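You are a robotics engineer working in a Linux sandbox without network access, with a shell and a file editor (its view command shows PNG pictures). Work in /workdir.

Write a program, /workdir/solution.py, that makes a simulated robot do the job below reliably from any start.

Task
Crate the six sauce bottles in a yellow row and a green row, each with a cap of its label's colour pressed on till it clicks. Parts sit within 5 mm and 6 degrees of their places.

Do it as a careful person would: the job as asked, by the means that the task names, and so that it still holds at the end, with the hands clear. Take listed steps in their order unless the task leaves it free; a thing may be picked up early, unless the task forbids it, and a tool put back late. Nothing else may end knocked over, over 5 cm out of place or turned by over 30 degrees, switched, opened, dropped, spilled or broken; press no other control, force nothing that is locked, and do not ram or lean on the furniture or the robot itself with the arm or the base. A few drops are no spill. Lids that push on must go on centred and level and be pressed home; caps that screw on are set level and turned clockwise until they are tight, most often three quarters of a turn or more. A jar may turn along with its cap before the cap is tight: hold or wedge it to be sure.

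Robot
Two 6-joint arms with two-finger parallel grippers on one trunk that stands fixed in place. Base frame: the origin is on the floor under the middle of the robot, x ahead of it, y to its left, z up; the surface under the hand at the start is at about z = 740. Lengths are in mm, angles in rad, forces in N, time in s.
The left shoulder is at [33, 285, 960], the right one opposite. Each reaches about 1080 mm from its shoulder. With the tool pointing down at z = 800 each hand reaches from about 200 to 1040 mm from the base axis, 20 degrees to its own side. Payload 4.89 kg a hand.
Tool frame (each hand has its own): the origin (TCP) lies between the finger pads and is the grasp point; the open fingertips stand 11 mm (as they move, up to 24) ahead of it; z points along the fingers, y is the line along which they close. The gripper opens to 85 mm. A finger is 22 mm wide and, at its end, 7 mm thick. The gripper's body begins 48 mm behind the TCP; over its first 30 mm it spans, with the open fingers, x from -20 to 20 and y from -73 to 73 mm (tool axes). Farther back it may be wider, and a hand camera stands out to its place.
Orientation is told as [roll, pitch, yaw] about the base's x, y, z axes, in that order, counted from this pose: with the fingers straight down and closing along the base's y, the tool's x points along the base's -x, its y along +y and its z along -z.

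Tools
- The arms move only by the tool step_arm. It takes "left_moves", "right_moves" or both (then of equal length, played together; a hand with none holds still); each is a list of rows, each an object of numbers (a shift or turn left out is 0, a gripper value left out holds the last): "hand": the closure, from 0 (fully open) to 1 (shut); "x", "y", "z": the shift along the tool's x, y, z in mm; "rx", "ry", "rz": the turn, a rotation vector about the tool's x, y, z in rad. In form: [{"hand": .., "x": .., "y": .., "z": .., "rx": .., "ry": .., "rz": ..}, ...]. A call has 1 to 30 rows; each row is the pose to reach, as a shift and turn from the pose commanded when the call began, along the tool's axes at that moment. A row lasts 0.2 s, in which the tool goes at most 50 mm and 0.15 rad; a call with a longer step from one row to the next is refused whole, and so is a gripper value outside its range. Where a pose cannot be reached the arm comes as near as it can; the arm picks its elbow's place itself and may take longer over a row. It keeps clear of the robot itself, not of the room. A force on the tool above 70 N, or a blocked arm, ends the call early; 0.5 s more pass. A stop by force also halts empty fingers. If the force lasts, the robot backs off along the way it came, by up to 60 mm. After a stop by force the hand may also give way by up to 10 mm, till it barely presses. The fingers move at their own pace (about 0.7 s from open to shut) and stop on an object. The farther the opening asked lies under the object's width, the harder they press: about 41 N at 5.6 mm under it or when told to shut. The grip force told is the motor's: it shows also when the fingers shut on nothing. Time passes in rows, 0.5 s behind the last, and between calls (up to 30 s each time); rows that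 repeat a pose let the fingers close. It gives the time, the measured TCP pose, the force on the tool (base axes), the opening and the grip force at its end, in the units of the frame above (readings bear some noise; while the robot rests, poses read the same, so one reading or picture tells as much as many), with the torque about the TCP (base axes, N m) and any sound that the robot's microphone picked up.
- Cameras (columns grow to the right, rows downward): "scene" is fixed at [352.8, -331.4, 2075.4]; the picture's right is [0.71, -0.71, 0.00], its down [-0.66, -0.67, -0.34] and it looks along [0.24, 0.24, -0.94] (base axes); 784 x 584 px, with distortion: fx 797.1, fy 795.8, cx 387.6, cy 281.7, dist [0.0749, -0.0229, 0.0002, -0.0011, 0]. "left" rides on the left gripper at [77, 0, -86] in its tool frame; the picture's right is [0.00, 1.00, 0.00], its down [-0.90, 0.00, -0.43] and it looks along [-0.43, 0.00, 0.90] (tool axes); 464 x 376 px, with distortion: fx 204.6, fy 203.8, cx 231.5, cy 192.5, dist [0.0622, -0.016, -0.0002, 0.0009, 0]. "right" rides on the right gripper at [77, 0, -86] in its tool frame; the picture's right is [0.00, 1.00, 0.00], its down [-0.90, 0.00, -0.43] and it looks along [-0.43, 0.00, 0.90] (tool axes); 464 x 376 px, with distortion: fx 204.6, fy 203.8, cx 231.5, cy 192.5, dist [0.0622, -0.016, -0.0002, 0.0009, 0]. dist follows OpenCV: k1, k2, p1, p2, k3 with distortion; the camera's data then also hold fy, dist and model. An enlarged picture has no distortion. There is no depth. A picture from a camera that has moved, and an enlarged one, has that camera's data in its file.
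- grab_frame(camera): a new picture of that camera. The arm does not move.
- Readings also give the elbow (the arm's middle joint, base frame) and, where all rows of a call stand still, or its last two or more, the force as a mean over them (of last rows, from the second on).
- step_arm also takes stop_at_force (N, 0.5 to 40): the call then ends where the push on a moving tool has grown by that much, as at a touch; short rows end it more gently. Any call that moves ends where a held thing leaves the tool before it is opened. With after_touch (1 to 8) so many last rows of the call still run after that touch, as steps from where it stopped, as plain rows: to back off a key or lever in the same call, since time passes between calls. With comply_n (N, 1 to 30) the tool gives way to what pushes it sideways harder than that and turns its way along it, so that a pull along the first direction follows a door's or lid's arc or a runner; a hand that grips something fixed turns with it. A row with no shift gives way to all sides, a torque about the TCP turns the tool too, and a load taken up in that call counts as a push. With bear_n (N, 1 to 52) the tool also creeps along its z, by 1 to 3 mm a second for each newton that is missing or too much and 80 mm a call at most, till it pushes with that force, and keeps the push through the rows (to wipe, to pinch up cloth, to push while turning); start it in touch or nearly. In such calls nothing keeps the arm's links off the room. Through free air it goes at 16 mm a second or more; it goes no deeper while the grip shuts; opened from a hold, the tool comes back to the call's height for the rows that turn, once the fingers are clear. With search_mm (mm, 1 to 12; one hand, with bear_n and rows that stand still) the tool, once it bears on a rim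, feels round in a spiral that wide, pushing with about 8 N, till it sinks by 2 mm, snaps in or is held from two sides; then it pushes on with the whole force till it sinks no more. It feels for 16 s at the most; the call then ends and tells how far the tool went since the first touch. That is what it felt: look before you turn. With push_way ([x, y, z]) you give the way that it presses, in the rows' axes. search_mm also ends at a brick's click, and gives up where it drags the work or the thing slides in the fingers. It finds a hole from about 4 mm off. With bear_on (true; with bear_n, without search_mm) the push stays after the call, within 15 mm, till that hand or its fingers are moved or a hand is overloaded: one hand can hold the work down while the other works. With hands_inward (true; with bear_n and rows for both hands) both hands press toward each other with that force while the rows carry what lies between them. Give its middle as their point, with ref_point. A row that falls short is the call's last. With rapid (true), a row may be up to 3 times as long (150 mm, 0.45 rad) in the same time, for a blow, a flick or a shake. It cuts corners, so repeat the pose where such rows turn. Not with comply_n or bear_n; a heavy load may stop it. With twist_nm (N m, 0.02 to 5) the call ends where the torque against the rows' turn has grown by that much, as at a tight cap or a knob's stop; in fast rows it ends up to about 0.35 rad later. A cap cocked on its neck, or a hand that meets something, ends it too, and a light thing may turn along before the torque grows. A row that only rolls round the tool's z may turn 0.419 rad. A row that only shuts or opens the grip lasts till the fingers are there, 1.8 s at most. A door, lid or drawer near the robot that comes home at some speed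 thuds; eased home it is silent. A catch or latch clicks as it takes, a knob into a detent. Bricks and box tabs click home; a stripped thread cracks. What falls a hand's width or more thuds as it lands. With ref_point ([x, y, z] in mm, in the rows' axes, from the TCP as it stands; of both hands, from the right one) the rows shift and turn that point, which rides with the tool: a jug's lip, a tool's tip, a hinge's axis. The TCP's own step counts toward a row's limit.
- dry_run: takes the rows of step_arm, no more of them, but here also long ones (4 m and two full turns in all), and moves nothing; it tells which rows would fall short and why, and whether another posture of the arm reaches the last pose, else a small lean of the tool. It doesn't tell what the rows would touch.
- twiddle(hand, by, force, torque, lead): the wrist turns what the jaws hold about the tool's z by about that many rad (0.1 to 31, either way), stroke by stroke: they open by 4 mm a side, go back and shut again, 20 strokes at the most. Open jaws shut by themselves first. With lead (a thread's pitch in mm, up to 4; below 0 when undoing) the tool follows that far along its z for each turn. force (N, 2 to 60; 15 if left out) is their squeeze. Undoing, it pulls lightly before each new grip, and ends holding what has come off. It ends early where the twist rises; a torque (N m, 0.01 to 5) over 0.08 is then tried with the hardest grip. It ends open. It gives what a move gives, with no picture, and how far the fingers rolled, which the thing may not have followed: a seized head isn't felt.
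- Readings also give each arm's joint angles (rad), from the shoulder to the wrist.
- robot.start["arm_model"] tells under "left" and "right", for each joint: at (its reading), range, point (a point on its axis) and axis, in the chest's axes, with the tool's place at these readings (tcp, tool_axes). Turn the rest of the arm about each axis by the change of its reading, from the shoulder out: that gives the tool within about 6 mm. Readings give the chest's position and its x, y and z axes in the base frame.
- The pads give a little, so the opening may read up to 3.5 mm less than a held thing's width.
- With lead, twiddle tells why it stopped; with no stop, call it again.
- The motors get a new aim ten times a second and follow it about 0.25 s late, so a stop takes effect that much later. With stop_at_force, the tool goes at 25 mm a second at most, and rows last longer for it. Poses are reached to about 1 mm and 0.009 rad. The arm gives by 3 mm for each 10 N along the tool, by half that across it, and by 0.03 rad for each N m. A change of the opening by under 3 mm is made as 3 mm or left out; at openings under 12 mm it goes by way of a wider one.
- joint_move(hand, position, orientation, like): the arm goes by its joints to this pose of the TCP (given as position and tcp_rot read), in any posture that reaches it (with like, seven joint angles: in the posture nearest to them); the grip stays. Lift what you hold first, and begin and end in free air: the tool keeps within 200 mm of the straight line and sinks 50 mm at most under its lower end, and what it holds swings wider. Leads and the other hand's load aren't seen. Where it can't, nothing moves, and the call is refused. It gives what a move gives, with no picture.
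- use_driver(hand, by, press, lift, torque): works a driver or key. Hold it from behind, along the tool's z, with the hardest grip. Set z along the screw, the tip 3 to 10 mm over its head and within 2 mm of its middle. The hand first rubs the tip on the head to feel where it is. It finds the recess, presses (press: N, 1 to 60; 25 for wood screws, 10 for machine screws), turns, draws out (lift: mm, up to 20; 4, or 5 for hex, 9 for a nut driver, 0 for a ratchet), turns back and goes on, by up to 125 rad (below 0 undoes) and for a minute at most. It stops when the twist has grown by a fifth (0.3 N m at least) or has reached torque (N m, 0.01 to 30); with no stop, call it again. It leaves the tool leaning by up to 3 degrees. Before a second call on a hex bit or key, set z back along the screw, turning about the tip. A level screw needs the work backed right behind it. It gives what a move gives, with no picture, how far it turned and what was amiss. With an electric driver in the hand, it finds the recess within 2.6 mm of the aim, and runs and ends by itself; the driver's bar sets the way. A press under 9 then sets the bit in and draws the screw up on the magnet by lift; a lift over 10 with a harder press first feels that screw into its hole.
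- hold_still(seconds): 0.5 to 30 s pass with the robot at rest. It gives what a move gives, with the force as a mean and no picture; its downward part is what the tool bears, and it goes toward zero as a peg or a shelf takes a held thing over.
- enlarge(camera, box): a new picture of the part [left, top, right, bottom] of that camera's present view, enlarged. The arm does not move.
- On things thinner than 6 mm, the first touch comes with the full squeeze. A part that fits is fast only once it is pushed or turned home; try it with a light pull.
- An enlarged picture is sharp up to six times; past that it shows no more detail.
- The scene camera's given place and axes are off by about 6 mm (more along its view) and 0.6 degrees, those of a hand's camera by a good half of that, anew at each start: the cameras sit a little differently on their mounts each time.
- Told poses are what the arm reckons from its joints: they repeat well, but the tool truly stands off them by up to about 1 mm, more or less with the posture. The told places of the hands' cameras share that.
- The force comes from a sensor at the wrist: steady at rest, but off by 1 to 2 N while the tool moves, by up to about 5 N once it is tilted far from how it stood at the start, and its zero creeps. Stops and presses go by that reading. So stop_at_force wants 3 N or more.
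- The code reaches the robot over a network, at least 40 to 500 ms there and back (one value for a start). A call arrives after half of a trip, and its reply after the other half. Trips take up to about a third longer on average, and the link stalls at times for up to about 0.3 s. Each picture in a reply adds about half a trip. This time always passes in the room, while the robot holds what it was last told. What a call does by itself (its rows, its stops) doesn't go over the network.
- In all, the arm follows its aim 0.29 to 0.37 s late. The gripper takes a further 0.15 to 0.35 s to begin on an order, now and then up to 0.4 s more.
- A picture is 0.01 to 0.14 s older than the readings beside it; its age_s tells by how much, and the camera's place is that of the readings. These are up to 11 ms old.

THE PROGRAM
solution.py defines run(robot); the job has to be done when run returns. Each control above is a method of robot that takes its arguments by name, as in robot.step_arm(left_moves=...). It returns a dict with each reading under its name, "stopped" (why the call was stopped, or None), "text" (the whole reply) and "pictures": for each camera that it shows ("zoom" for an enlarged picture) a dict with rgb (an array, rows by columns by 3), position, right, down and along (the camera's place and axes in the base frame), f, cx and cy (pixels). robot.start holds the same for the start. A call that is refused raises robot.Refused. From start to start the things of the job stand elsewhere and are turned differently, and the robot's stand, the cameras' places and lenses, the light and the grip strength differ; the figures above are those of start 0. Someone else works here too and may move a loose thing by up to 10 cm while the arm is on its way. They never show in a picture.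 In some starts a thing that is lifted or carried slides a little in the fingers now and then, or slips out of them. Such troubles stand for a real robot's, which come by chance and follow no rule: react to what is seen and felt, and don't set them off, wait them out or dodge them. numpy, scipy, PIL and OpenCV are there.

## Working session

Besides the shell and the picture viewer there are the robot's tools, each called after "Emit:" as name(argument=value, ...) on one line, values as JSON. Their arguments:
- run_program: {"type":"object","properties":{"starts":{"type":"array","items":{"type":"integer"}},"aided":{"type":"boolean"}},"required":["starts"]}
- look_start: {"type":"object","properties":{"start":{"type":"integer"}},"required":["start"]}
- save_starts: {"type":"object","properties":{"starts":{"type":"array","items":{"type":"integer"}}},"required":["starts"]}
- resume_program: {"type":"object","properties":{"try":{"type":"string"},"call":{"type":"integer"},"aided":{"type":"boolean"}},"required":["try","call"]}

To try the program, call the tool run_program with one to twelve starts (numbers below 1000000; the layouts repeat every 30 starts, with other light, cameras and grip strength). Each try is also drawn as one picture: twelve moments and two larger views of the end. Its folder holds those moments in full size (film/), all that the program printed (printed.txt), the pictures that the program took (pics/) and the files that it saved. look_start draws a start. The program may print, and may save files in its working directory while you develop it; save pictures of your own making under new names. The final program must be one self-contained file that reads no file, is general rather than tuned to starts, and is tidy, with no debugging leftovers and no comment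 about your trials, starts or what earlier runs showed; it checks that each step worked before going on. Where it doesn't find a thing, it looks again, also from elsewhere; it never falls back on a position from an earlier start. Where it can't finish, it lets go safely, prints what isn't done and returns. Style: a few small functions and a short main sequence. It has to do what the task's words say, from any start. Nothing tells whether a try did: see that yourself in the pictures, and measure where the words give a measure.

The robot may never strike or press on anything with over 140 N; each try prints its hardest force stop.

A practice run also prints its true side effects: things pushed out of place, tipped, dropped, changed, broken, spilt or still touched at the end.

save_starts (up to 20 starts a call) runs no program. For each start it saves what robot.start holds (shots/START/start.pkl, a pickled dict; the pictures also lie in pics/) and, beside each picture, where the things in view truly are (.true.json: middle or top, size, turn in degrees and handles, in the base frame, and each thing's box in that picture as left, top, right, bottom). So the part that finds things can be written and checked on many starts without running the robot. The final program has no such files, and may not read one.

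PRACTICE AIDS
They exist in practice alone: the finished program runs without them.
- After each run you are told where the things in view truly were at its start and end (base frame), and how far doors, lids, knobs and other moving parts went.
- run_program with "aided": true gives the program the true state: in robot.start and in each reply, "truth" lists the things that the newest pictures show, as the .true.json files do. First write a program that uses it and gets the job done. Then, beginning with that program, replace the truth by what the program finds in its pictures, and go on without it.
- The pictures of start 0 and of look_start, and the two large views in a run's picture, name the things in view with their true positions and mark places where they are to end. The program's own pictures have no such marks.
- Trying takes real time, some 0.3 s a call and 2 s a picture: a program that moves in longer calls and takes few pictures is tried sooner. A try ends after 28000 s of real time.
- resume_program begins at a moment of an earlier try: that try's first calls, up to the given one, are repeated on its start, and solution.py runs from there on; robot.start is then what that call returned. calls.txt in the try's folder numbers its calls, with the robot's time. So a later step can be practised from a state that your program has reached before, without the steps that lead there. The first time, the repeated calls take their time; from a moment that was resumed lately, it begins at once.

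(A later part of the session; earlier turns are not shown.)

View /workdir/v/m0.png

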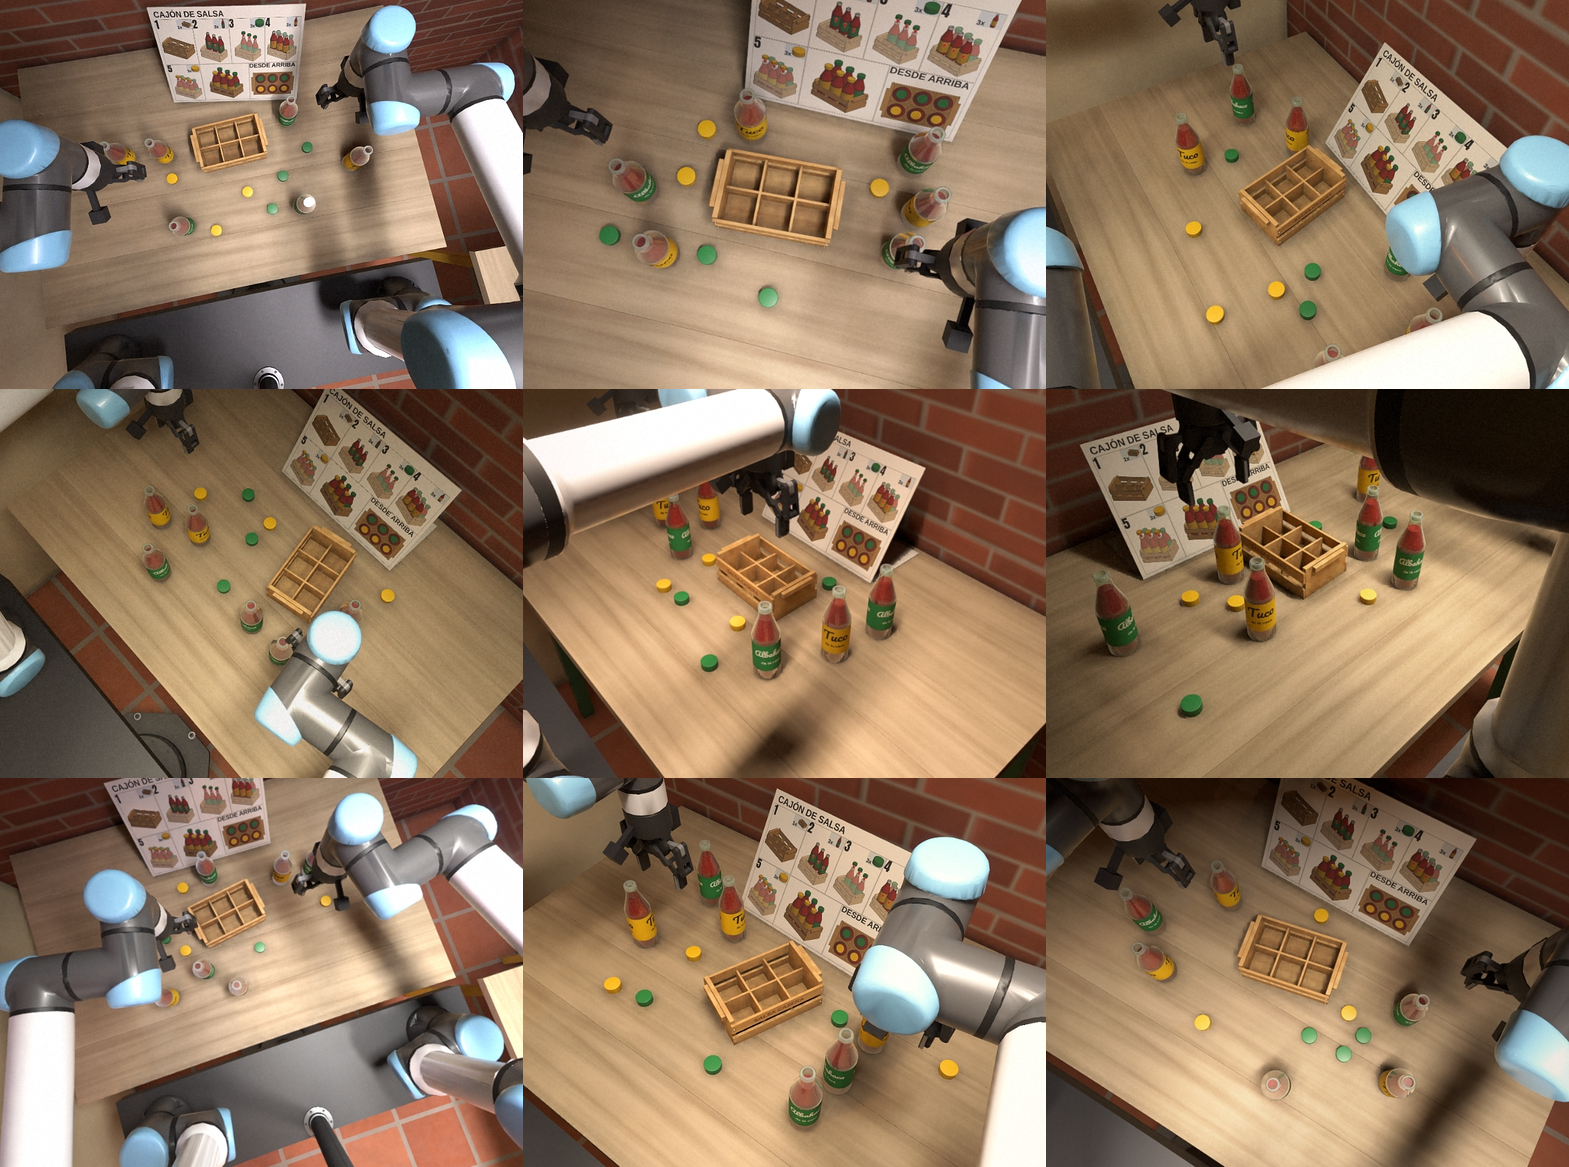

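View /workdir/v/m1.png

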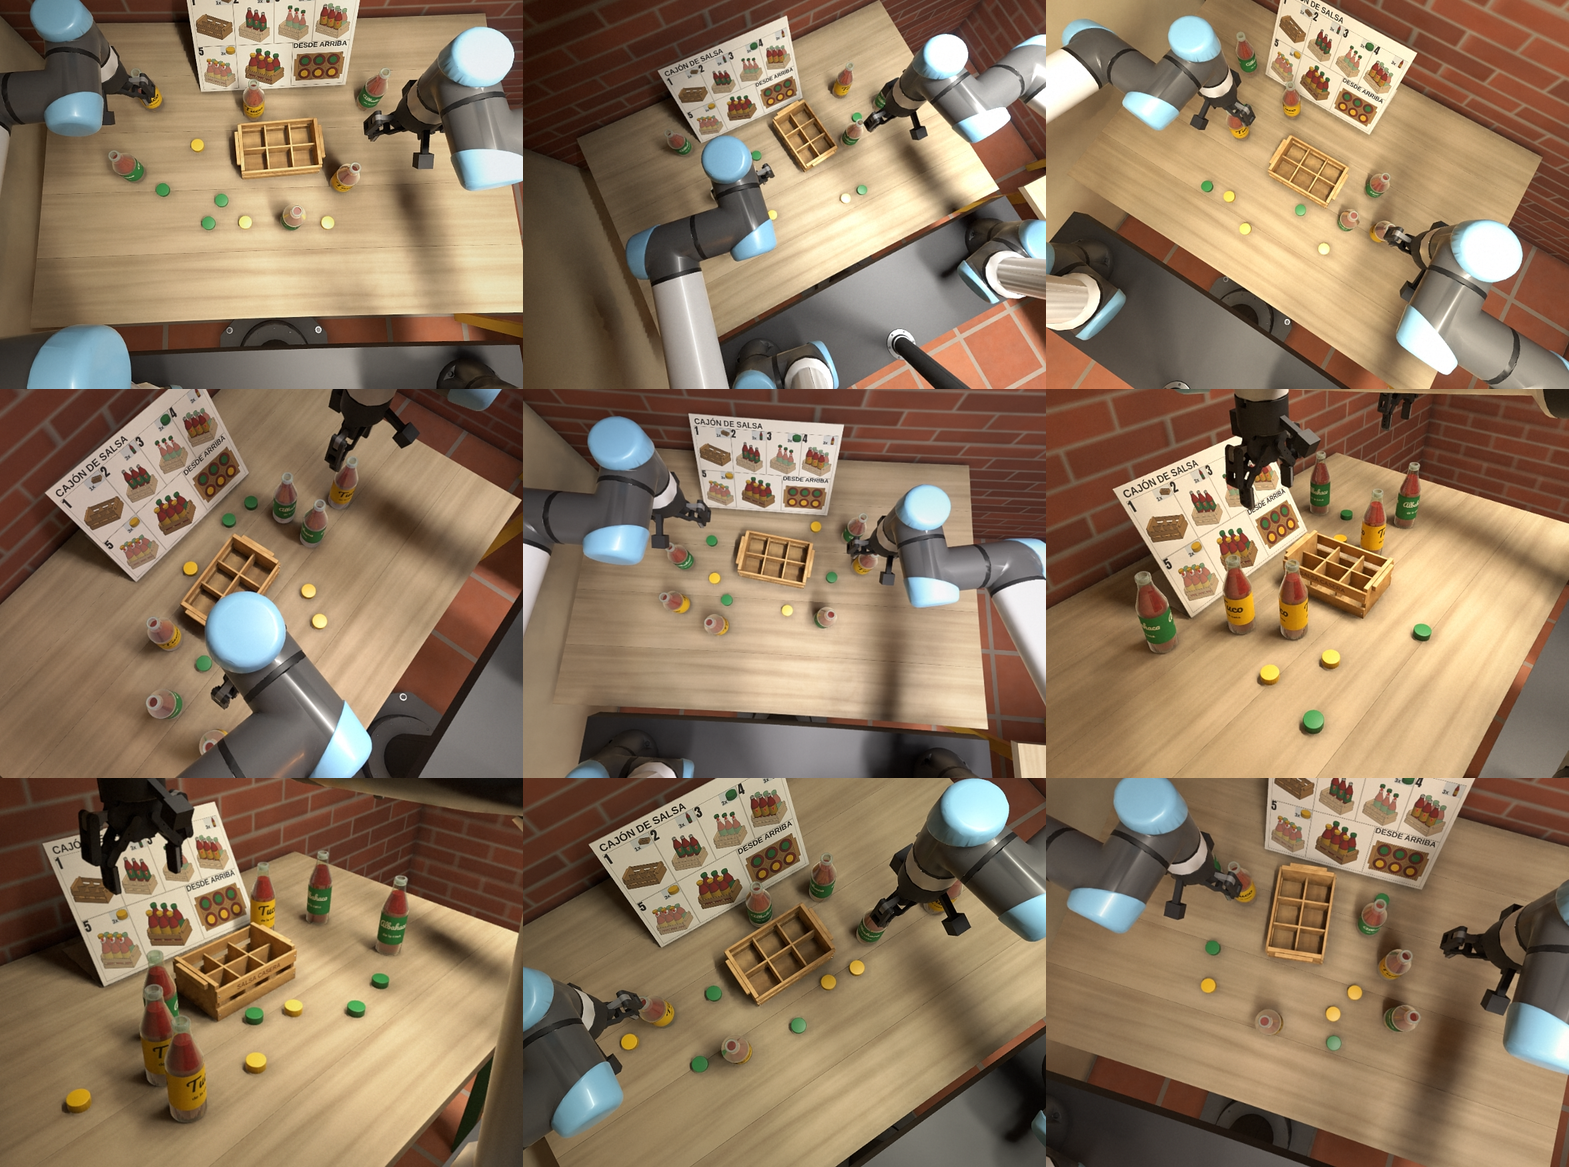

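View /workdir/v/m2.png

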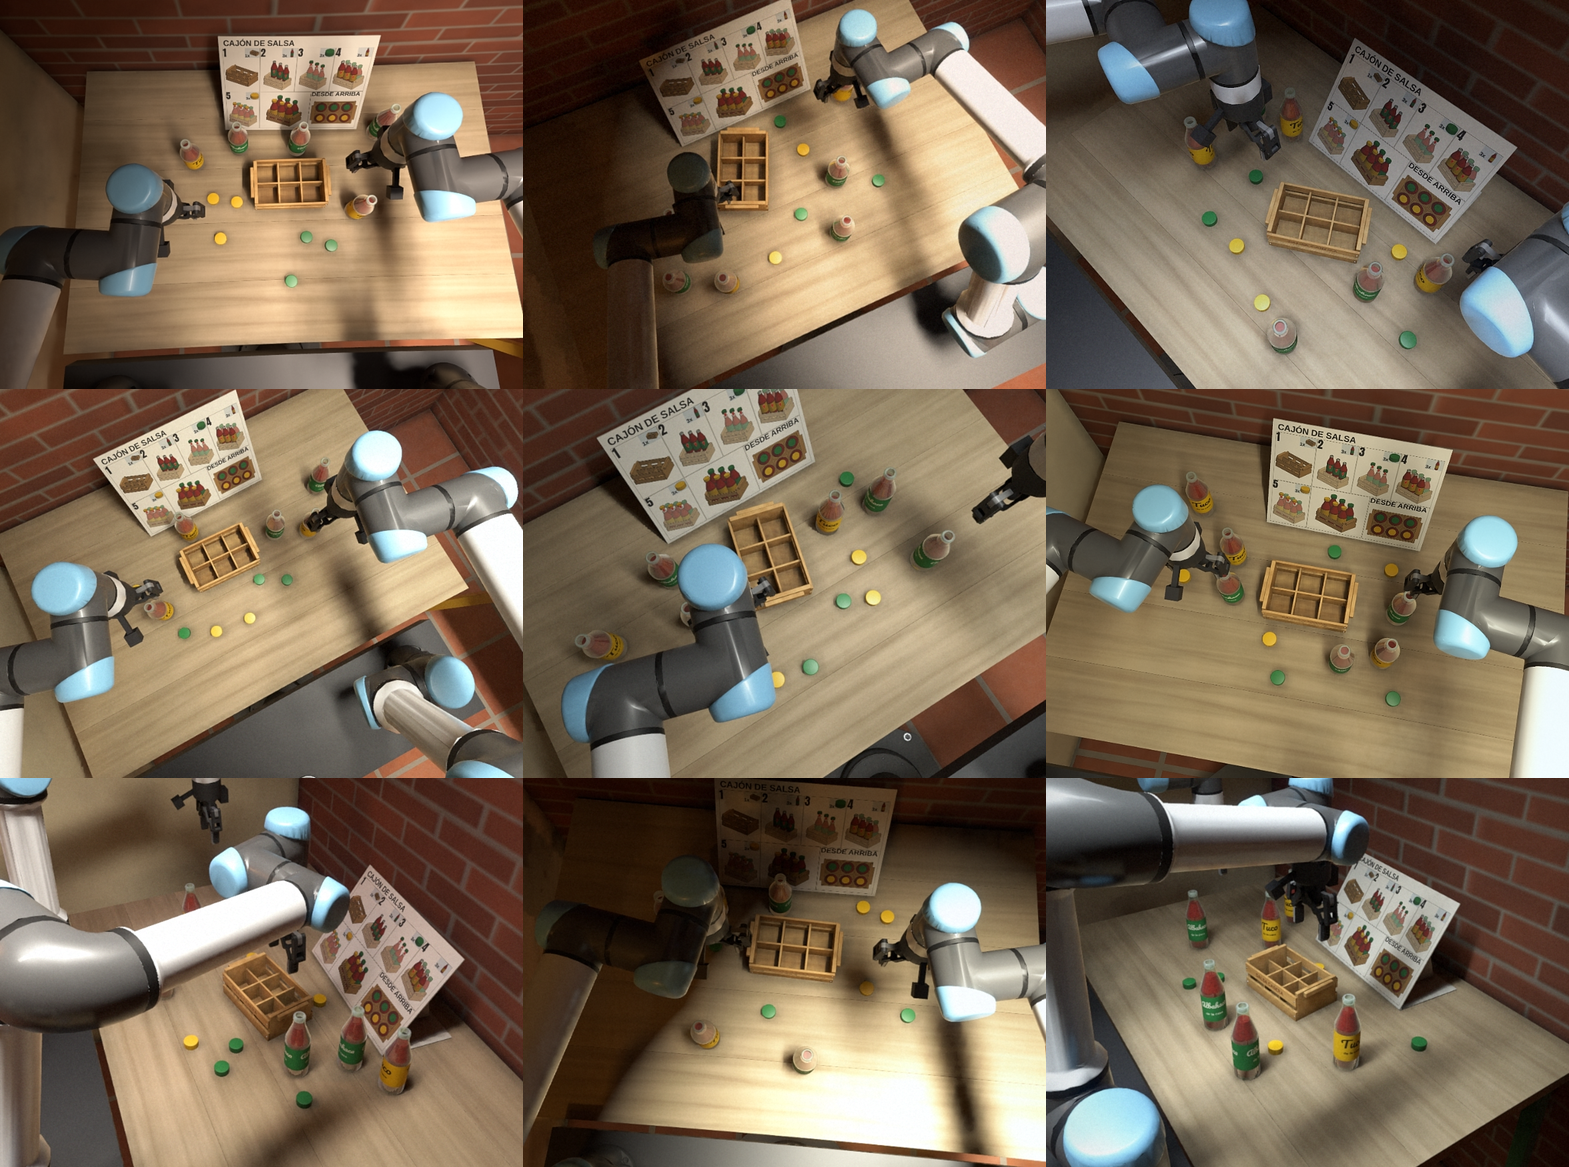

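```bash
cd /workdir; cat > truth.py <<'E'
import pickle,json,numpy as np
def load(s):
    st=pickle.load(open(f'/workdir/shots/{s}/start.pkl','rb'))
    T={}
    for c in ['scene','left','right']:
        for t in json.load(open(f'/workdir/shots/{s}/pics/000_{c}.true.json'))['things']:
            T[(t['name'],tuple(t['centre']))]=t
    return st,list(T.values())
E
python3 -c "
from truth import *
for s in range(40):
    st,T=load(s)
    sh=[t for t in T if t['size'][0]==420]
    cr=[t for t in T if 'crate' in t['name']][0]
    B=np.array([t['centre'][:2] for t in T if 'sauce' in t['name']]);C=np.array([t['centre'][:2] for t in T if 'cap' in t['name']])
    d=lambda A,B:np.sort(np.linalg.norm(A[:,None]-B[None],axis=2).ravel())
    a=np.radians(cr['yaw']);R=np.array([[np.cos(a),np.sin(a)],[-np.sin(a),np.cos(a)]])
    dc=lambda P:np.linalg.norm(np.maximum(np.abs((P-cr['centre'][:2])@R.T)-[116.5,69.5],0),axis=1).min()
    print(s,'bb %.0f bc %.0f cc %.0f b-cr %.0f c-cr %.0f'%(d(B,B)[6],d(B,C)[0],d(C,C)[6],dc(B),dc(C)),[ (t['centre'],t['yaw']) for t in sh],st['left_position'],st['left_tcp_rot'],st['right_position'],st['right_tcp_rot'],st['chest position'])
print(sh, [t for t in load(3)[1] if t['size'][0]==420])
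"
```

```text
0 bb 127 bc 94 cc 69 b-cr 92 c-cr 73 [] [528.0, 189.8, 1061.2] [0.002, -0.004, -0.006] [654.0, -427.1, 1000.7] [0.0, 0.0, 0.0] [0.0, 0.1, 960.1]
1 bb 102 bc 103 cc 98 b-cr 78 c-cr 52 [] [543.0, 138.5, 1034.7] [0.0, 0.0, 0.0] [648.1, -481.2, 1026.7] [0.0, 0.0, 0.0] [-0.1, -0.1, 960.0]
2 bb 106 bc 92 cc 76 b-cr 94 c-cr 51 [] [458.4, 384.3, 1018.9] [0.0, 0.0, -0.002] [542.4, -141.0, 1062.9] [0.0, 0.0, 0.0] [0.0, -0.0, 959.8]
3 bb 121 bc 101 cc 69 b-cr 53 c-cr 79 [([909.0, 50.0, 873.0], -90.0)] [609.0, 283.6, 1008.4] [-0.005, 0.002, -0.001] [513.9, -224.8, 1100.3] [0.0, 0.0, 0.0] [0.3, 0.1, 960.0]
4 bb 175 bc 91 cc 78 b-cr 128 c-cr 56 [([907.0, 27.0, 873.0], -94.0)] [683.2, 305.9, 1016.9] [0.0, -0.002, 0.0] [514.3, -223.1, 1081.0] [0.0, 0.0, 0.002] [0.0, 0.2, 960.3]
5 bb 117 bc 88 cc 103 b-cr 99 c-cr 115 [] [616.0, 337.3, 1082.1] [0.0, 0.0, 0.0] [528.4, -186.7, 1082.9] [0.0, 0.0, 0.0] [-0.1, -0.1, 960.0]
6 bb 121 bc 95 cc 102 b-cr 98 c-cr 97 [([963.0, -5.0, 873.0], -89.0)] [560.1, 212.9, 1093.2] [0.0, -0.003, -0.002] [647.6, -207.5, 1019.7] [0.0, -0.002, -0.002] [-0.0, -0.1, 960.0]
7 bb 95 bc 91 cc 91 b-cr 62 c-cr 121 [([902.0, 107.0, 873.0], -90.0)] [691.1, 308.8, 1037.0] [0.0, 0.0, 0.0] [503.4, -246.5, 1070.0] [-0.002, 0.002, 0.0] [0.1, -0.0, 960.0]
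8 bb 124 bc 80 cc 100 b-cr 86 c-cr 79 [([891.0, -78.0, 873.0], -99.0)] [513.9, 224.0, 1101.4] [0.002, 0.002, 0.002] [626.7, -325.2, 1023.8] [0.0, 0.0, 0.002] [-0.0, -0.1, 959.9]
9 bb 90 bc 81 cc 102 b-cr 64 c-cr 56 [] [651.2, 325.5, 1002.0] [-0.002, -0.002, 0.0] [572.4, -237.4, 1010.3] [0.0, 0.002, 0.0] [-0.1, -0.2, 960.0]
10 bb 174 bc 97 cc 78 b-cr 52 c-cr 101 [] [597.2, 272.8, 1076.1] [0.0, -0.002, 0.002] [677.8, -374.2, 1028.6] [-0.003, -0.002, 0.003] [-0.2, 0.0, 960.0]
11 bb 112 bc 126 cc 68 b-cr 71 c-cr 109 [] [662.1, 384.4, 1093.6] [0.0, 0.0, 0.0] [528.3, -186.8, 1083.1] [0.0, 0.0, 0.0] [-0.1, 0.1, 960.0]
12 bb 123 bc 84 cc 68 b-cr 130 c-cr 52 [] [568.3, 306.9, 1052.9] [0.0, 0.0, 0.0] [524.9, -196.9, 1101.3] [0.0, 0.0, 0.0] [0.2, -0.0, 959.9]
13 bb 126 bc 91 cc 98 b-cr 59 c-cr 65 [] [567.3, 288.9, 1099.8] [0.0, 0.0, 0.0] [498.7, -256.6, 1047.3] [0.0, 0.0, 0.0] [0.1, -0.1, 960.0]
14 bb 105 bc 97 cc 81 b-cr 71 c-cr 62 [] [522.2, 204.2, 1081.8] [0.0, 0.0, 0.0] [533.1, -173.1, 1057.7] [0.0, 0.0, 0.0] [0.2, 0.1, 959.7]
15 bb 98 bc 81 cc 83 b-cr 133 c-cr 52 [([879.0, 102.0, 873.0], -94.0)] [575.5, 301.0, 1020.2] [0.0, 0.0, 0.0] [519.2, -212.0, 1046.7] [0.0, 0.0, -0.002] [0.0, -0.0, 960.0]
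16 bb 124 bc 107 cc 60 b-cr 93 c-cr 44 [] [590.7, 241.6, 1053.1] [0.0, 0.0, 0.0] [665.3, -348.9, 1099.8] [0.0, 0.0, 0.0] [0.2, 0.0, 960.0]
17 bb 173 bc 92 cc 71 b-cr 58 c-cr 75 [] [715.1, 337.4, 1024.9] [0.004, 0.0, 0.002] [599.5, -211.5, 1093.5] [0.0, 0.0, 0.0] [0.1, -0.0, 960.1]
18 bb 161 bc 94 cc 68 b-cr 69 c-cr 113 [] [519.6, 210.7, 1108.7] [0.0, 0.0, 0.0] [524.0, -198.7, 1076.5] [0.0, 0.0, 0.0] [0.0, -0.1, 959.9]
19 bb 104 bc 84 cc 81 b-cr 67 c-cr 45 [([961.0, 138.0, 873.0], -90.0)] [604.5, 244.0, 1030.1] [0.0, -0.002, 0.0] [524.7, -284.4, 1101.8] [0.0, 0.0, 0.002] [-0.0, -0.0, 960.0]
20 bb 99 bc 90 cc 77 b-cr 63 c-cr 52 [] [536.1, 164.6, 1074.9] [0.0, 0.0, 0.0] [638.2, -256.8, 1085.9] [0.0, 0.0, 0.0] [-0.1, -0.1, 960.0]
21 bb 108 bc 84 cc 83 b-cr 109 c-cr 71 [([924.0, 108.0, 873.0], -91.0)] [641.2, 273.7, 1093.7] [0.0, 0.0, 0.0] [613.4, -182.9, 1011.2] [0.0, 0.002, 0.0] [0.2, -0.1, 960.1]
22 bb 112 bc 87 cc 122 b-cr 85 c-cr 81 [([875.0, 111.0, 873.0], -88.0)] [608.3, 218.2, 1065.4] [0.002, 0.0, 0.0] [649.8, -272.4, 1032.5] [0.0, 0.0, 0.0] [-0.1, 0.0, 960.1]
23 bb 87 bc 136 cc 80 b-cr 78 c-cr 40 [] [587.0, 242.7, 1101.8] [0.0, 0.0, 0.002] [611.1, -370.5, 1088.6] [-0.003, -0.002, 0.002] [0.0, 0.0, 959.7]
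24 bb 159 bc 92 cc 76 b-cr 46 c-cr 44 [] [620.3, 297.5, 1034.8] [0.0, 0.0, 0.0] [511.6, -230.2, 1075.9] [0.0, 0.002, -0.004] [-0.0, -0.0, 959.9]
25 bb 106 bc 76 cc 70 b-cr 82 c-cr 101 [([955.0, -34.0, 873.0], -88.0)] [634.8, 186.3, 1002.1] [0.0, 0.0, 0.0] [630.4, -307.0, 1085.5] [0.0, 0.0, 0.002] [-0.2, -0.1, 960.0]
26 bb 133 bc 130 cc 73 b-cr 58 c-cr 44 [([915.0, -70.0, 873.0], -91.0)] [506.8, 240.0, 1025.1] [0.002, 0.0, 0.002] [602.9, -218.1, 1038.5] [0.0, -0.002, 0.002] [-0.2, -0.1, 960.0]
27 bb 132 bc 120 cc 111 b-cr 110 c-cr 56 [([908.0, -19.0, 873.0], -88.0)] [532.3, 174.2, 1014.9] [0.0, 0.0, -0.002] [674.9, -233.2, 1006.4] [0.0, 0.0, 0.0] [0.1, 0.1, 960.1]
28 bb 117 bc 91 cc 101 b-cr 60 c-cr 66 [([871.0, -46.0, 873.0], -90.0)] [551.5, 100.7, 1073.6] [0.0, 0.0, 0.0] [634.9, -380.6, 1052.6] [-0.002, 0.002, 0.002] [-0.1, -0.1, 960.0]
29 bb 112 bc 93 cc 90 b-cr 56 c-cr 45 [] [544.1, 134.7, 1084.0] [0.0, 0.0, 0.0] [512.9, -355.8, 1083.9] [0.0, 0.0, 0.0] [-0.1, -0.0, 960.2]
30 bb 127 bc 94 cc 69 b-cr 92 c-cr 72 [] [630.1, 112.3, 1027.1] [0.0, 0.002, 0.002] [551.9, -361.8, 1085.0] [-0.002, 0.0, 0.0] [0.1, 0.2, 960.0]
31 bb 102 bc 103 cc 98 b-cr 78 c-cr 52 [] [590.7, 126.9, 1063.4] [0.0, 0.0, 0.0] [607.1, -352.3, 1102.7] [0.0, -0.002, 0.0] [-0.1, -0.0, 959.9]
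32 bb 106 bc 92 cc 76 b-cr 94 c-cr 51 [([894.0, 57.0, 873.0], -94.0)] [596.5, 516.6, 1052.8] [0.0, 0.0, 0.0] [558.4, -49.3, 1057.1] [0.0, 0.0, 0.0] [0.0, -0.1, 960.0]
33 bb 121 bc 101 cc 69 b-cr 53 c-cr 79 [] [523.9, 197.6, 1109.0] [0.0, 0.002, -0.002] [531.6, -177.4, 1069.2] [0.0, 0.0, 0.0] [0.0, -0.1, 960.2]
34 bb 175 bc 91 cc 78 b-cr 128 c-cr 56 [] [537.0, 295.9, 1033.8] [0.0, 0.0, 0.0] [536.8, -161.7, 1054.9] [0.0, 0.0, 0.0] [-0.0, -0.2, 960.0]
35 bb 117 bc 88 cc 103 b-cr 99 c-cr 115 [] [518.5, 212.6, 1081.6] [0.0, 0.0, 0.0] [525.3, -194.6, 1085.5] [0.0, 0.002, 0.0] [0.2, -0.1, 960.0]
36 bb 121 bc 95 cc 102 b-cr 98 c-cr 97 [] [615.5, 285.5, 1035.5] [0.0, 0.0, 0.0] [519.5, -210.4, 1084.9] [-0.002, 0.002, 0.0] [-0.0, -0.0, 959.9]
37 bb 95 bc 91 cc 91 b-cr 62 c-cr 121 [([902.0, 107.0, 873.0], -90.0)] [603.2, 190.9, 1042.3] [0.002, -0.002, 0.0] [616.0, -298.3, 1096.0] [-0.002, 0.0, 0.002] [-0.1, -0.1, 959.8]
38 bb 124 bc 80 cc 100 b-cr 86 c-cr 79 [([891.0, -78.0, 873.0], -99.0)] [669.0, 336.8, 1030.2] [-0.002, 0.0, 0.003] [614.5, -320.8, 1003.4] [0.0, 0.0, 0.0] [-0.0, -0.1, 960.0]
39 bb 90 bc 81 cc 102 b-cr 64 c-cr 56 [] [655.6, 290.3, 1057.0] [0.0, 0.002, -0.002] [528.4, -305.7, 1059.8] [0.0, 0.0, 0.0] [-0.1, -0.0, 959.9]
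[] [{'name': 'leaflet', 'centre': [909.0, 50.0, 873.0], 'size': [420.0, 193.0, 265.0], 'yaw': -90.0, 'tilt': 0, 'foot_top_z': [740.0, 1005.0], 'box': [254, 246, 457, 390]}]
```

Emit:
look_start(start=23)

```text
time_s: 0.0
left_position: [587.0, 242.7, 1101.8]
left_tcp_rot: [0.0, 0.0, 0.002]
left_ft_force: [0.0, 0.0, 0.0]
left_moment: [0.0, 0.0, 0.0]
left_opening: 85.0
left_finger_force: 0.2
left_joint angles: [0.082, 0.117, 0.0, 1.552, 1.669, 1.571, 0.082]
left_elbow: [109.0, 409.1, 1382.1]
right_position: [611.1, -370.5, 1088.6]
right_tcp_rot: [-0.003, -0.002, 0.002]
right_ft_force: [0.0, 0.0, 0.0]
right_moment: [0.0, 0.0, 0.0]
right_opening: 85.0
right_finger_force: 0.0
right_joint angles: [-0.154, 0.112, 0.0, 1.592, 1.707, 1.574, -0.155]
right_elbow: [108.0, -419.9, 1381.9]
chest position: [0.0, 0.0, 959.7]
chest axes: [[1.0, 0.0004, 0.0], [-0.0004, 1.0, 0.0], [0.0, 0.0, 1.0]]
pictures: runs/003_start23/pics/000_scene.png, runs/003_start23/pics/000_right.png, runs/003_start23/pics/000_left.png
```

View /workdir/runs/003_start23/pics/000_scene.png

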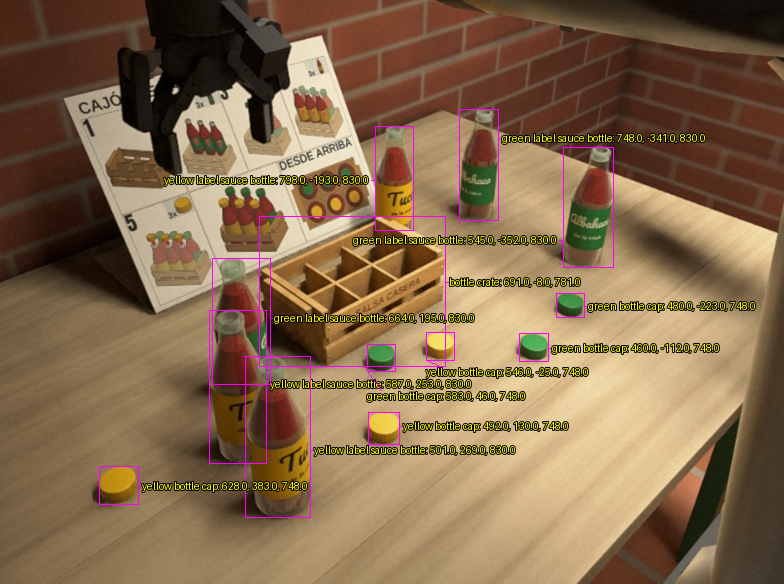

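```bash
cd /workdir; python3 -c "
from PIL import Image
im=Image.new('RGB',(464*4,376*3))
for i,s in enumerate([1,2,3,7,23,33]):
    for j,c in enumerate(['left','right']):
        k=i*2+j
        im.paste(Image.open(f'shots/{s}/pics/000_{c}.png'),((k%4)*464,(k//4)*376))
im.save(f'v/h.png')
"; python3 -c "
import numpy,scipy,cv2,PIL;print(numpy.__version__,scipy.__version__,cv2.__version__,PIL.__version__)"; python3 -c "import matplotlib"; python3 -c "import sklearn";python3 -c "import torch"; which gcc
```

```text
2.3.5 1.16.1 4.12.0 12.3.0Traceback (most recent call last):
  File "<string>", line 1, in <module>
    import matplotlib
ModuleNotFoundError: No module named 'matplotlib'
Traceback (most recent call last):
  File "<string>", line 1, in <module>
    import sklearn
ModuleNotFoundError: No module named 'sklearn'
Traceback (most recent call last):
  File "<string>", line 1, in <module>
    import torch
ModuleNotFoundError: No module named 'torch'
which: no gcc in (/usr/local/sbin:/usr/local/bin:/usr/sbin:/usr/bin:/sbin:/bin)
```

View /workdir/v/h.png

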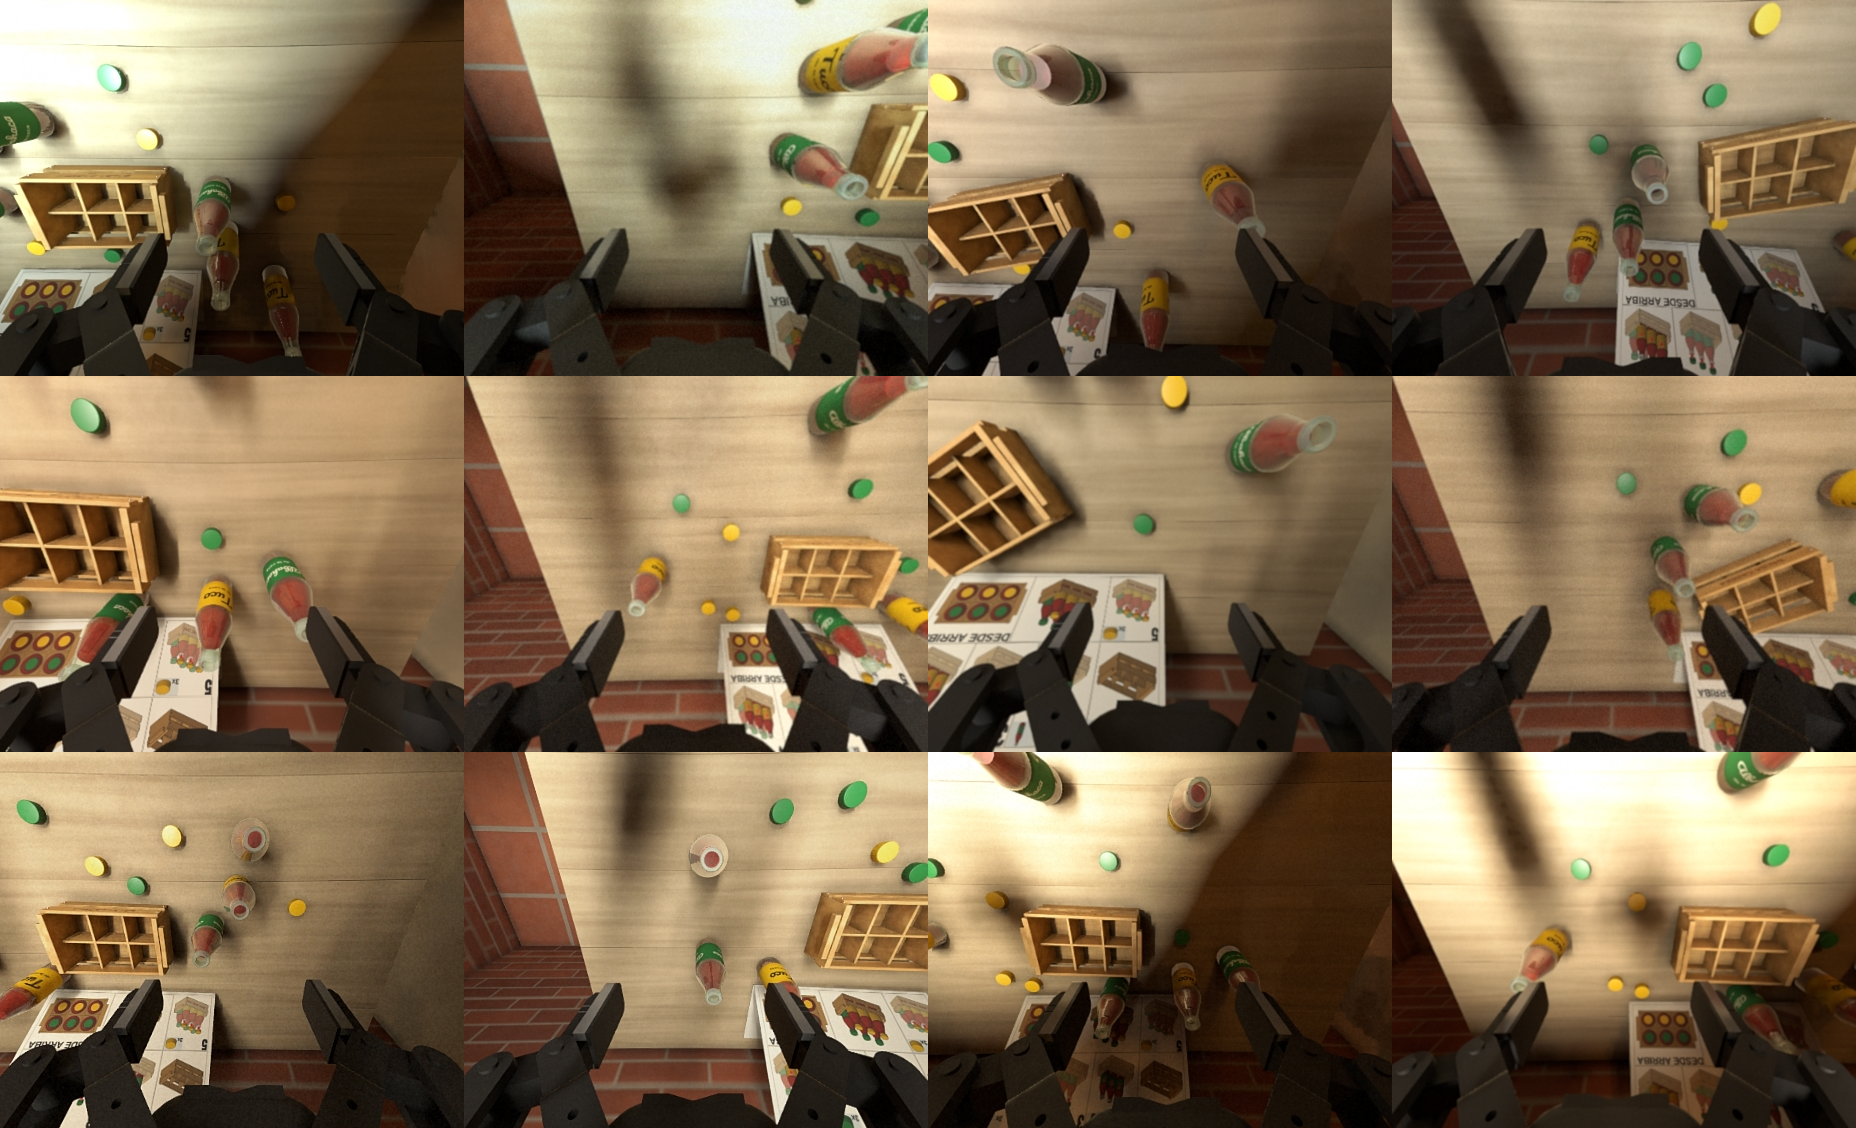

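```bash
cd /workdir; cat > base.py <<'E'
import time, pickle
import numpy as np
from scipy.spatial.transform import Rotation as Rot
DOWN=np.diag([-1.,1,-1])
def ori(yaw,lean=0): return Rot.from_euler('ZY',[yaw,-lean]).as_matrix()@DOWN
class H:
    def __init__(s,robot): s.r=robot; s.last=robot.start
    def pose(s,h): return np.array(s.last[h+'_position']),Rot.from_euler('xyz',s.last[h+'_tcp_rot']).as_matrix()@DOWN
    def move(s,h,p,R=None,grip=None,step=40,hold=1,**kw):
        p0,R0=s.pose(h)
        R=R0 if R is None else R
        d=R0.T@(np.array(p,float)-p0); w=Rot.from_matrix(R0.T@R).as_rotvec()
        n=int(max(1,np.ceil(np.linalg.norm(d)/step),np.ceil(np.linalg.norm(w)/.13)))
        rows=[]
        for i in list(range(1,n+1))+[n]*hold:
            r=dict(zip(['x','y','z','rx','ry','rz'],map(float,np.r_[d,w]*i/n)))
            if grip is not None: r['hand']=grip
            rows.append(r)
        t=time.time()
        s.last=s.r.step_arm(**{h+'_moves':rows},**kw)
        print('move',h,np.round(p,1),'->',s.last[h+'_position'],s.last[h+'_tcp_rot'],s.last[h+'_ft_force'],s.last[h+'_opening'],s.last[h+'_finger_force'],s.last['stopped'],'t',s.last['time_s'],'real %.1f'%(time.time()-t),list(s.last.get('pictures',{})))
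        return s.last
def project(c,P):
    q=np.asarray(P,float)-c['position']; z=q@c['along']; x=q@c['right']/z; y=q@c['down']/z
    k=c.get('dist',np.zeros(5)); r2=x*x+y*y; f=1+k[0]*r2+k[1]*r2*r2
    return np.stack([c['cx']+c['f']*(x*f+2*k[2]*x*y+k[3]*(r2+2*x*x)),c['cy']+c.get('fy',c['f'])*(y*f+k[2]*(r2+2*y*y)+2*k[3]*x*y)],-1)
E
cat base.py > solution.py; cat >> solution.py <<'E'
def run(robot):
    h=H(robot); T=robot.start['truth']; print(type(T),T)
    out=[]
    def zoom(cam,box):
        t=time.time(); r=robot.enlarge(camera=cam,box=[int(b) for b in box]); z=r['pictures']['zoom']
        print('zoom',cam,box,time.time()-t,{k:(v if k!='rgb' else v.shape) for k,v in z.items()}); out.append((cam,z)); return r
    r=zoom('scene',[380,660-584+40,500,420]); print(r['text'],list(r))
    zoom('scene',[290,180,450,340])
    zoom('scene',[590,180,670,330])
    r=h.move('left',[560,120,1000],ori(0)); print(r['text'],list(r))
    t=time.time(); r=robot.grab_frame(camera='left'); print(time.time()-t,r['text'],list(r))
    h.move('left',[700,60,960],ori(-.4))
    zoom('left',[100,30,364,240])
    T=T if isinstance(T,list) else T['things']
    b=min([t for t in T if 'sauce' in t['name']],key=lambda t:np.hypot(t['centre'][0]-600,t['centre'][1]-250))
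    x,y,_=b['centre']
    h.move('left',[x,y,1000],ori(0))
    r=h.move('left',[x,y,960],ori(0),grip=.3,hold=4)
    u,v=project(r['pictures']['left'],[x,y,920]); zoom('left',[u-50,v-70,u+50,v+30])
    r=h.move('left',[x,y,920],ori(0))
    r=h.move('left',[x,y,920],ori(0),grip=1,hold=0); print(r['text'])
    r=h.move('left',[x,y,960],ori(0),hold=4); print(r['text'],r['truth'])
    zoom('left',[130,60,330,260])
    r=h.move('left',[x,y,915],ori(0),stop_at_force=6); print(r['text'])
    r=h.move('left',h.pose('left')[0],ori(0),grip=.3,hold=0)
    r=h.move('left',[x,y,1000],ori(0))
    pickle.dump(out,open('zooms.pkl','wb'))
E
```

```text
(no output)
```

Emit:
run_program(starts=[6], aided=true)

```text
start 6: the program crashed; ended at 10 s after 9 calls; force stops 0; side effects: none; picture: runs/004_start6/film.png
truly, at the start (base frame, mm): bottle crate middle [692.0, 56.0, 781.0], turned -23.0 degrees; yellow label sauce bottle middle [471.0, 150.0, 830.0], turned -94.0 degrees; yellow label sauce bottle middle [773.0, -312.0, 830.0], turned 107.0 degrees; yellow label sauce bottle middle [632.0, 264.0, 830.0], turned -47.0 degrees; green label sauce bottle middle [438.0, -167.0, 830.0], turned 24.0 degrees; green label sauce bottle middle [727.0, 339.0, 830.0], turned -99.0 degrees; green label sauce bottle middle [677.0, -120.0, 830.0], turned 178.0 degrees; yellow bottle cap middle [745.0, 237.0, 748.0], turned -131.0 degrees; yellow bottle cap middle [485.0, 269.0, 748.0], turned 8.0 degrees; yellow bottle cap middle [461.0, 33.0, 748.0], turned 5.0 degrees; green bottle cap middle [507.0, -58.0, 748.0], turned 30.0 degrees; green bottle cap middle [666.0, 436.0, 748.0], turned -152.0 degrees; green bottle cap middle [695.0, -258.0, 748.0],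 turned -28.0 degrees; leaflet middle [963.0, -5.0, 873.0], turned -89.0 degrees
truly, at the end (base frame, mm): bottle crate middle [692.0, 56.0, 781.0], turned -23.0 degrees; yellow label sauce bottle middle [471.0, 150.0, 830.0], turned -94.0 degrees; yellow label sauce bottle middle [773.0, -312.0, 830.0], turned 107.0 degrees; yellow label sauce bottle middle [632.0, 264.0, 830.0], turned -47.0 degrees; green label sauce bottle middle [438.0, -167.0, 830.0], turned 24.0 degrees; green label sauce bottle middle [727.0, 339.0, 830.0], turned -99.0 degrees; green label sauce bottle middle [677.0, -120.0, 830.0], turned 178.0 degrees; yellow bottle cap middle [745.0, 237.0, 748.0], turned -131.0 degrees; yellow bottle cap middle [485.0, 269.0, 748.0], turned 8.0 degrees; yellow bottle cap middle [461.0, 33.0, 748.0], turned 5.0 degrees; green bottle cap middle [507.0, -58.0, 748.0], turned 30.0 degrees; green bottle cap middle [666.0, 436.0, 748.0], turned -152.0 degrees; green bottle cap middle [695.0, -258.0, 748.0], turned -28.0 degrees; leaflet middle [963.0, -5.0, 873.0], turned -89.0 degrees
gb': (585, 784, 3)}
move left [ 560  120 1000] -> [560.2, 120.2, 999.6] [0.0, -0.003, -0.002] [-0.7, 0.7, -0.3] 85.3 0.1 None t 3.2 real 1.0 []
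time_s: 3.2
left_position: [560.2, 120.2, 999.6]
left_tcp_rot: [0.0, -0.003, -0.002]
left_ft_force: [-0.7, 0.7, -0.3]
left_moment: [-0.1, -0.1, 0.0]
left_opening: 85.3
left_finger_force: 0.1
left_joint angles: [0.309, 0.232, 0.0, 1.682, 1.918, 1.573, 0.307]
left_elbow: [151.1, 382.9, 1373.9]
right_position: [647.6, -207.5, 1019.7]
right_tcp_rot: [0.0, -0.002, -0.002]
right_ft_force: [-0.6, -0.1, 0.1]
right_moment: [0.02, -0.07, -0.02]
right_opening: 85.3
right_finger_force: 0.0
right_joint angles: [0.131, 0.314, 0.0, 1.52, 1.836, 1.571, 0.133]
right_elbow: [189.0, -395.9, 1363.9]
left joints allow a turn about the tool's z of: [3.316, -2.618]
chest position: [-0.0, 0.0, 960.0]
chest axes: [[1.0, -0.0001, 0.0], [0.0001, 1.0, -0.0001], [0.0, 0.0001, 1.0]] ['stopped', 'text', 'time_s', 'left_position', 'left_tcp_rot', 'left_ft_force', 'left_moment', 'left_opening', 'left_finger_force', 'left_joint angles', 'left_elbow', 'right_position', 'right_tcp_rot', 'right_ft_force', 'right_moment', 'right_opening', 'right_finger_force', 'right_joint angles', 'right_elbow', "left joints allow a turn about the tool's z of", 'chest position', 'chest axes', 'truth', 'pictures']
0.5611894130706787 taken ['stopped', 'text', 'taken', 'truth', 'pictures']
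move left [700  60 960] -> [699.9, 60.2, 960.2] [0.002, 0.0, -0.401] [-0.2, 0.6, -0.4] 85.3 0.2 None t 5.4 real 0.9 []
zoom left [100, 30, 364, 240] 0.8923227787017822 {'position': array([ 629.5,   89.8, 1047.4]), 'right': array([0.39  , 0.9208, 0.0014]), 'down': array([ 0.8311, -0.3527,  0.4301]), 'along': array([ 0.3966, -0.1665, -0.9028]), 'f': 368.4, 'cx': 231.5, 'cy': 289.6, 'age_s': 0.016, 'rgb': (380, 464, 3)}
move left [ 632.  264. 1000.] -> [631.1, 264.0, 999.5] [-0.001, 0.003, 0.007] [0.1, 0.2, 0.1] 85.3 0.0 None t 8.0 real 1.3 []
move left [632. 264. 960.] -> [632.5, 264.0, 960.1] [-0.002, 0.003, -0.004] [-0.3, 0.4, 0.0] 59.2 0.1 None t 9.9 real 1.0 []
Traceback (most recent call last):
  File "solution.py", line 45, in run
    u,v=project(r['pictures']['left'],[x,y,920]); zoom('left',[u-50,v-70,u+50,v+30])
                ~~~~~~~~~~~~~^^^^^^^^
KeyError: 'left'
```

```bash
cd /workdir; sed -i "s/u,v=project(r\['pictures'\]\['left'\]/u,v=project(robot.grab_frame(camera='left')['pictures']['left']/; s/print(type(T),T)/print(type(T))/; s/print(r\['text'\],list(r))//; s/,r\['truth'\])/)/" solution.py; sed -i 's/; $//' solution.py; head -c 1500 runs/004_start6/printed.txt | tail -c 200; grep zoom runs/004_start6/printed.txt | cut -c1-330; ls runs/004_start6 runs/004_start6/*/; cat runs/004_start6/calls.txt | cut -c1-200
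```

```text
.0], 'size': [36.0, 36.0, 16.0], 'yaw': 8.0, 'tilt': 0, 'foot_top_z': [740.0, 756.0]}, {'name': 'yellow bottle cap', 'centre': [461.0, 33.0, 748.0], 'size': [36.0, 36.0, 16.0], 'yaw': 5.0, 'tilt': 0, zoom scene [380, 116, 500, 420] 1.0153942108154297 {'position': array([ -25.3,  599.4, 1438.1]), 'right': array([-0.6198, -0.7847,  0.    ]), 'down': array([-0.4794,  0.3787, -0.7917]), 'along': array([ 0.6213, -0.4907, -0.6109]), 'f': 1535.2, 'cx': 291.1, 'cy': 318.6, 'age_s': 0.019, 'rgb': (585, 784, 3)}
zoom scene [290, 180, 450, 340] 1.1257681846618652 {'position': array([ -25.3,  599.4, 1438.1]), 'right': array([-0.6198, -0.7847,  0.    ]), 'down': array([-0.4794,  0.3787, -0.7917]), 'along': array([ 0.6213, -0.4907, -0.6109]), 'f': 2912.2, 'cx': 455.9, 'cy': 371.5, 'age_s': 0.027, 'rgb': (585, 784, 3)}
zoom scene [590, 180, 670, 330] 1.1722304821014404 {'position': array([ -25.3,  599.4, 1438.1]), 'right': array([-0.6198, -0.7847,  0.    ]), 'down': array([-0.4794,  0.3787, -0.7917]), 'along': array([ 0.6213, -0.4907, -0.6109]), 'f': 3117.2, 'cx': -549.8, 'cy': 396.3, 'age_s': 0.032, 'rgb': (585, 784, 3)}
zoom left [100, 30, 364, 240] 0.8923227787017822 {'position': array([ 629.5,   89.8, 1047.4]), 'right': array([0.39  , 0.9208, 0.0014]), 'down': array([ 0.8311, -0.3527,  0.4301]), 'along': array([ 0.3966, -0.1665, -0.9028]), 'f': 368.4, 'cx': 231.5, 'cy': 289.6, 'age_s': 0.016, 'rgb': (380, 464, 3)}
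    u,v=project(r['pictures']['left'],[x,y,920]); zoom('left',[u-50,v-70,u+50,v+30])
runs/004_start6:
calls.txt
film
film.png
pics
printed.txt
solution.py

runs/004_start6/film/:
00_0s.png
01_0s.png
02_0s.png
03_5s.png
04_5s.png
05_5s.png
06_5s.png
07_5s.png
08_5s.png
09_10s.png
10_10s.png
11_10s.png

runs/004_start6/pics/:
000_left.json
000_left.png
000_right.json
000_right.png
000_scene.json
000_scene.png
001_zoom.json
001_zoom.png
002_zoom.json
002_zoom.png
003_zoom.json
003_zoom.png
005_left.json
005_left.png
008_zoom.json
008_zoom.png
1 0.2 s enlarge
2 0.7 s enlarge
3 1.2 s enlarge
4 3.2 s step_arm
5 3.4 s grab_frame
6 5.4 s step_arm
7 5.6 s enlarge
8 8.0 s step_arm
9 9.9 s step_arm
```

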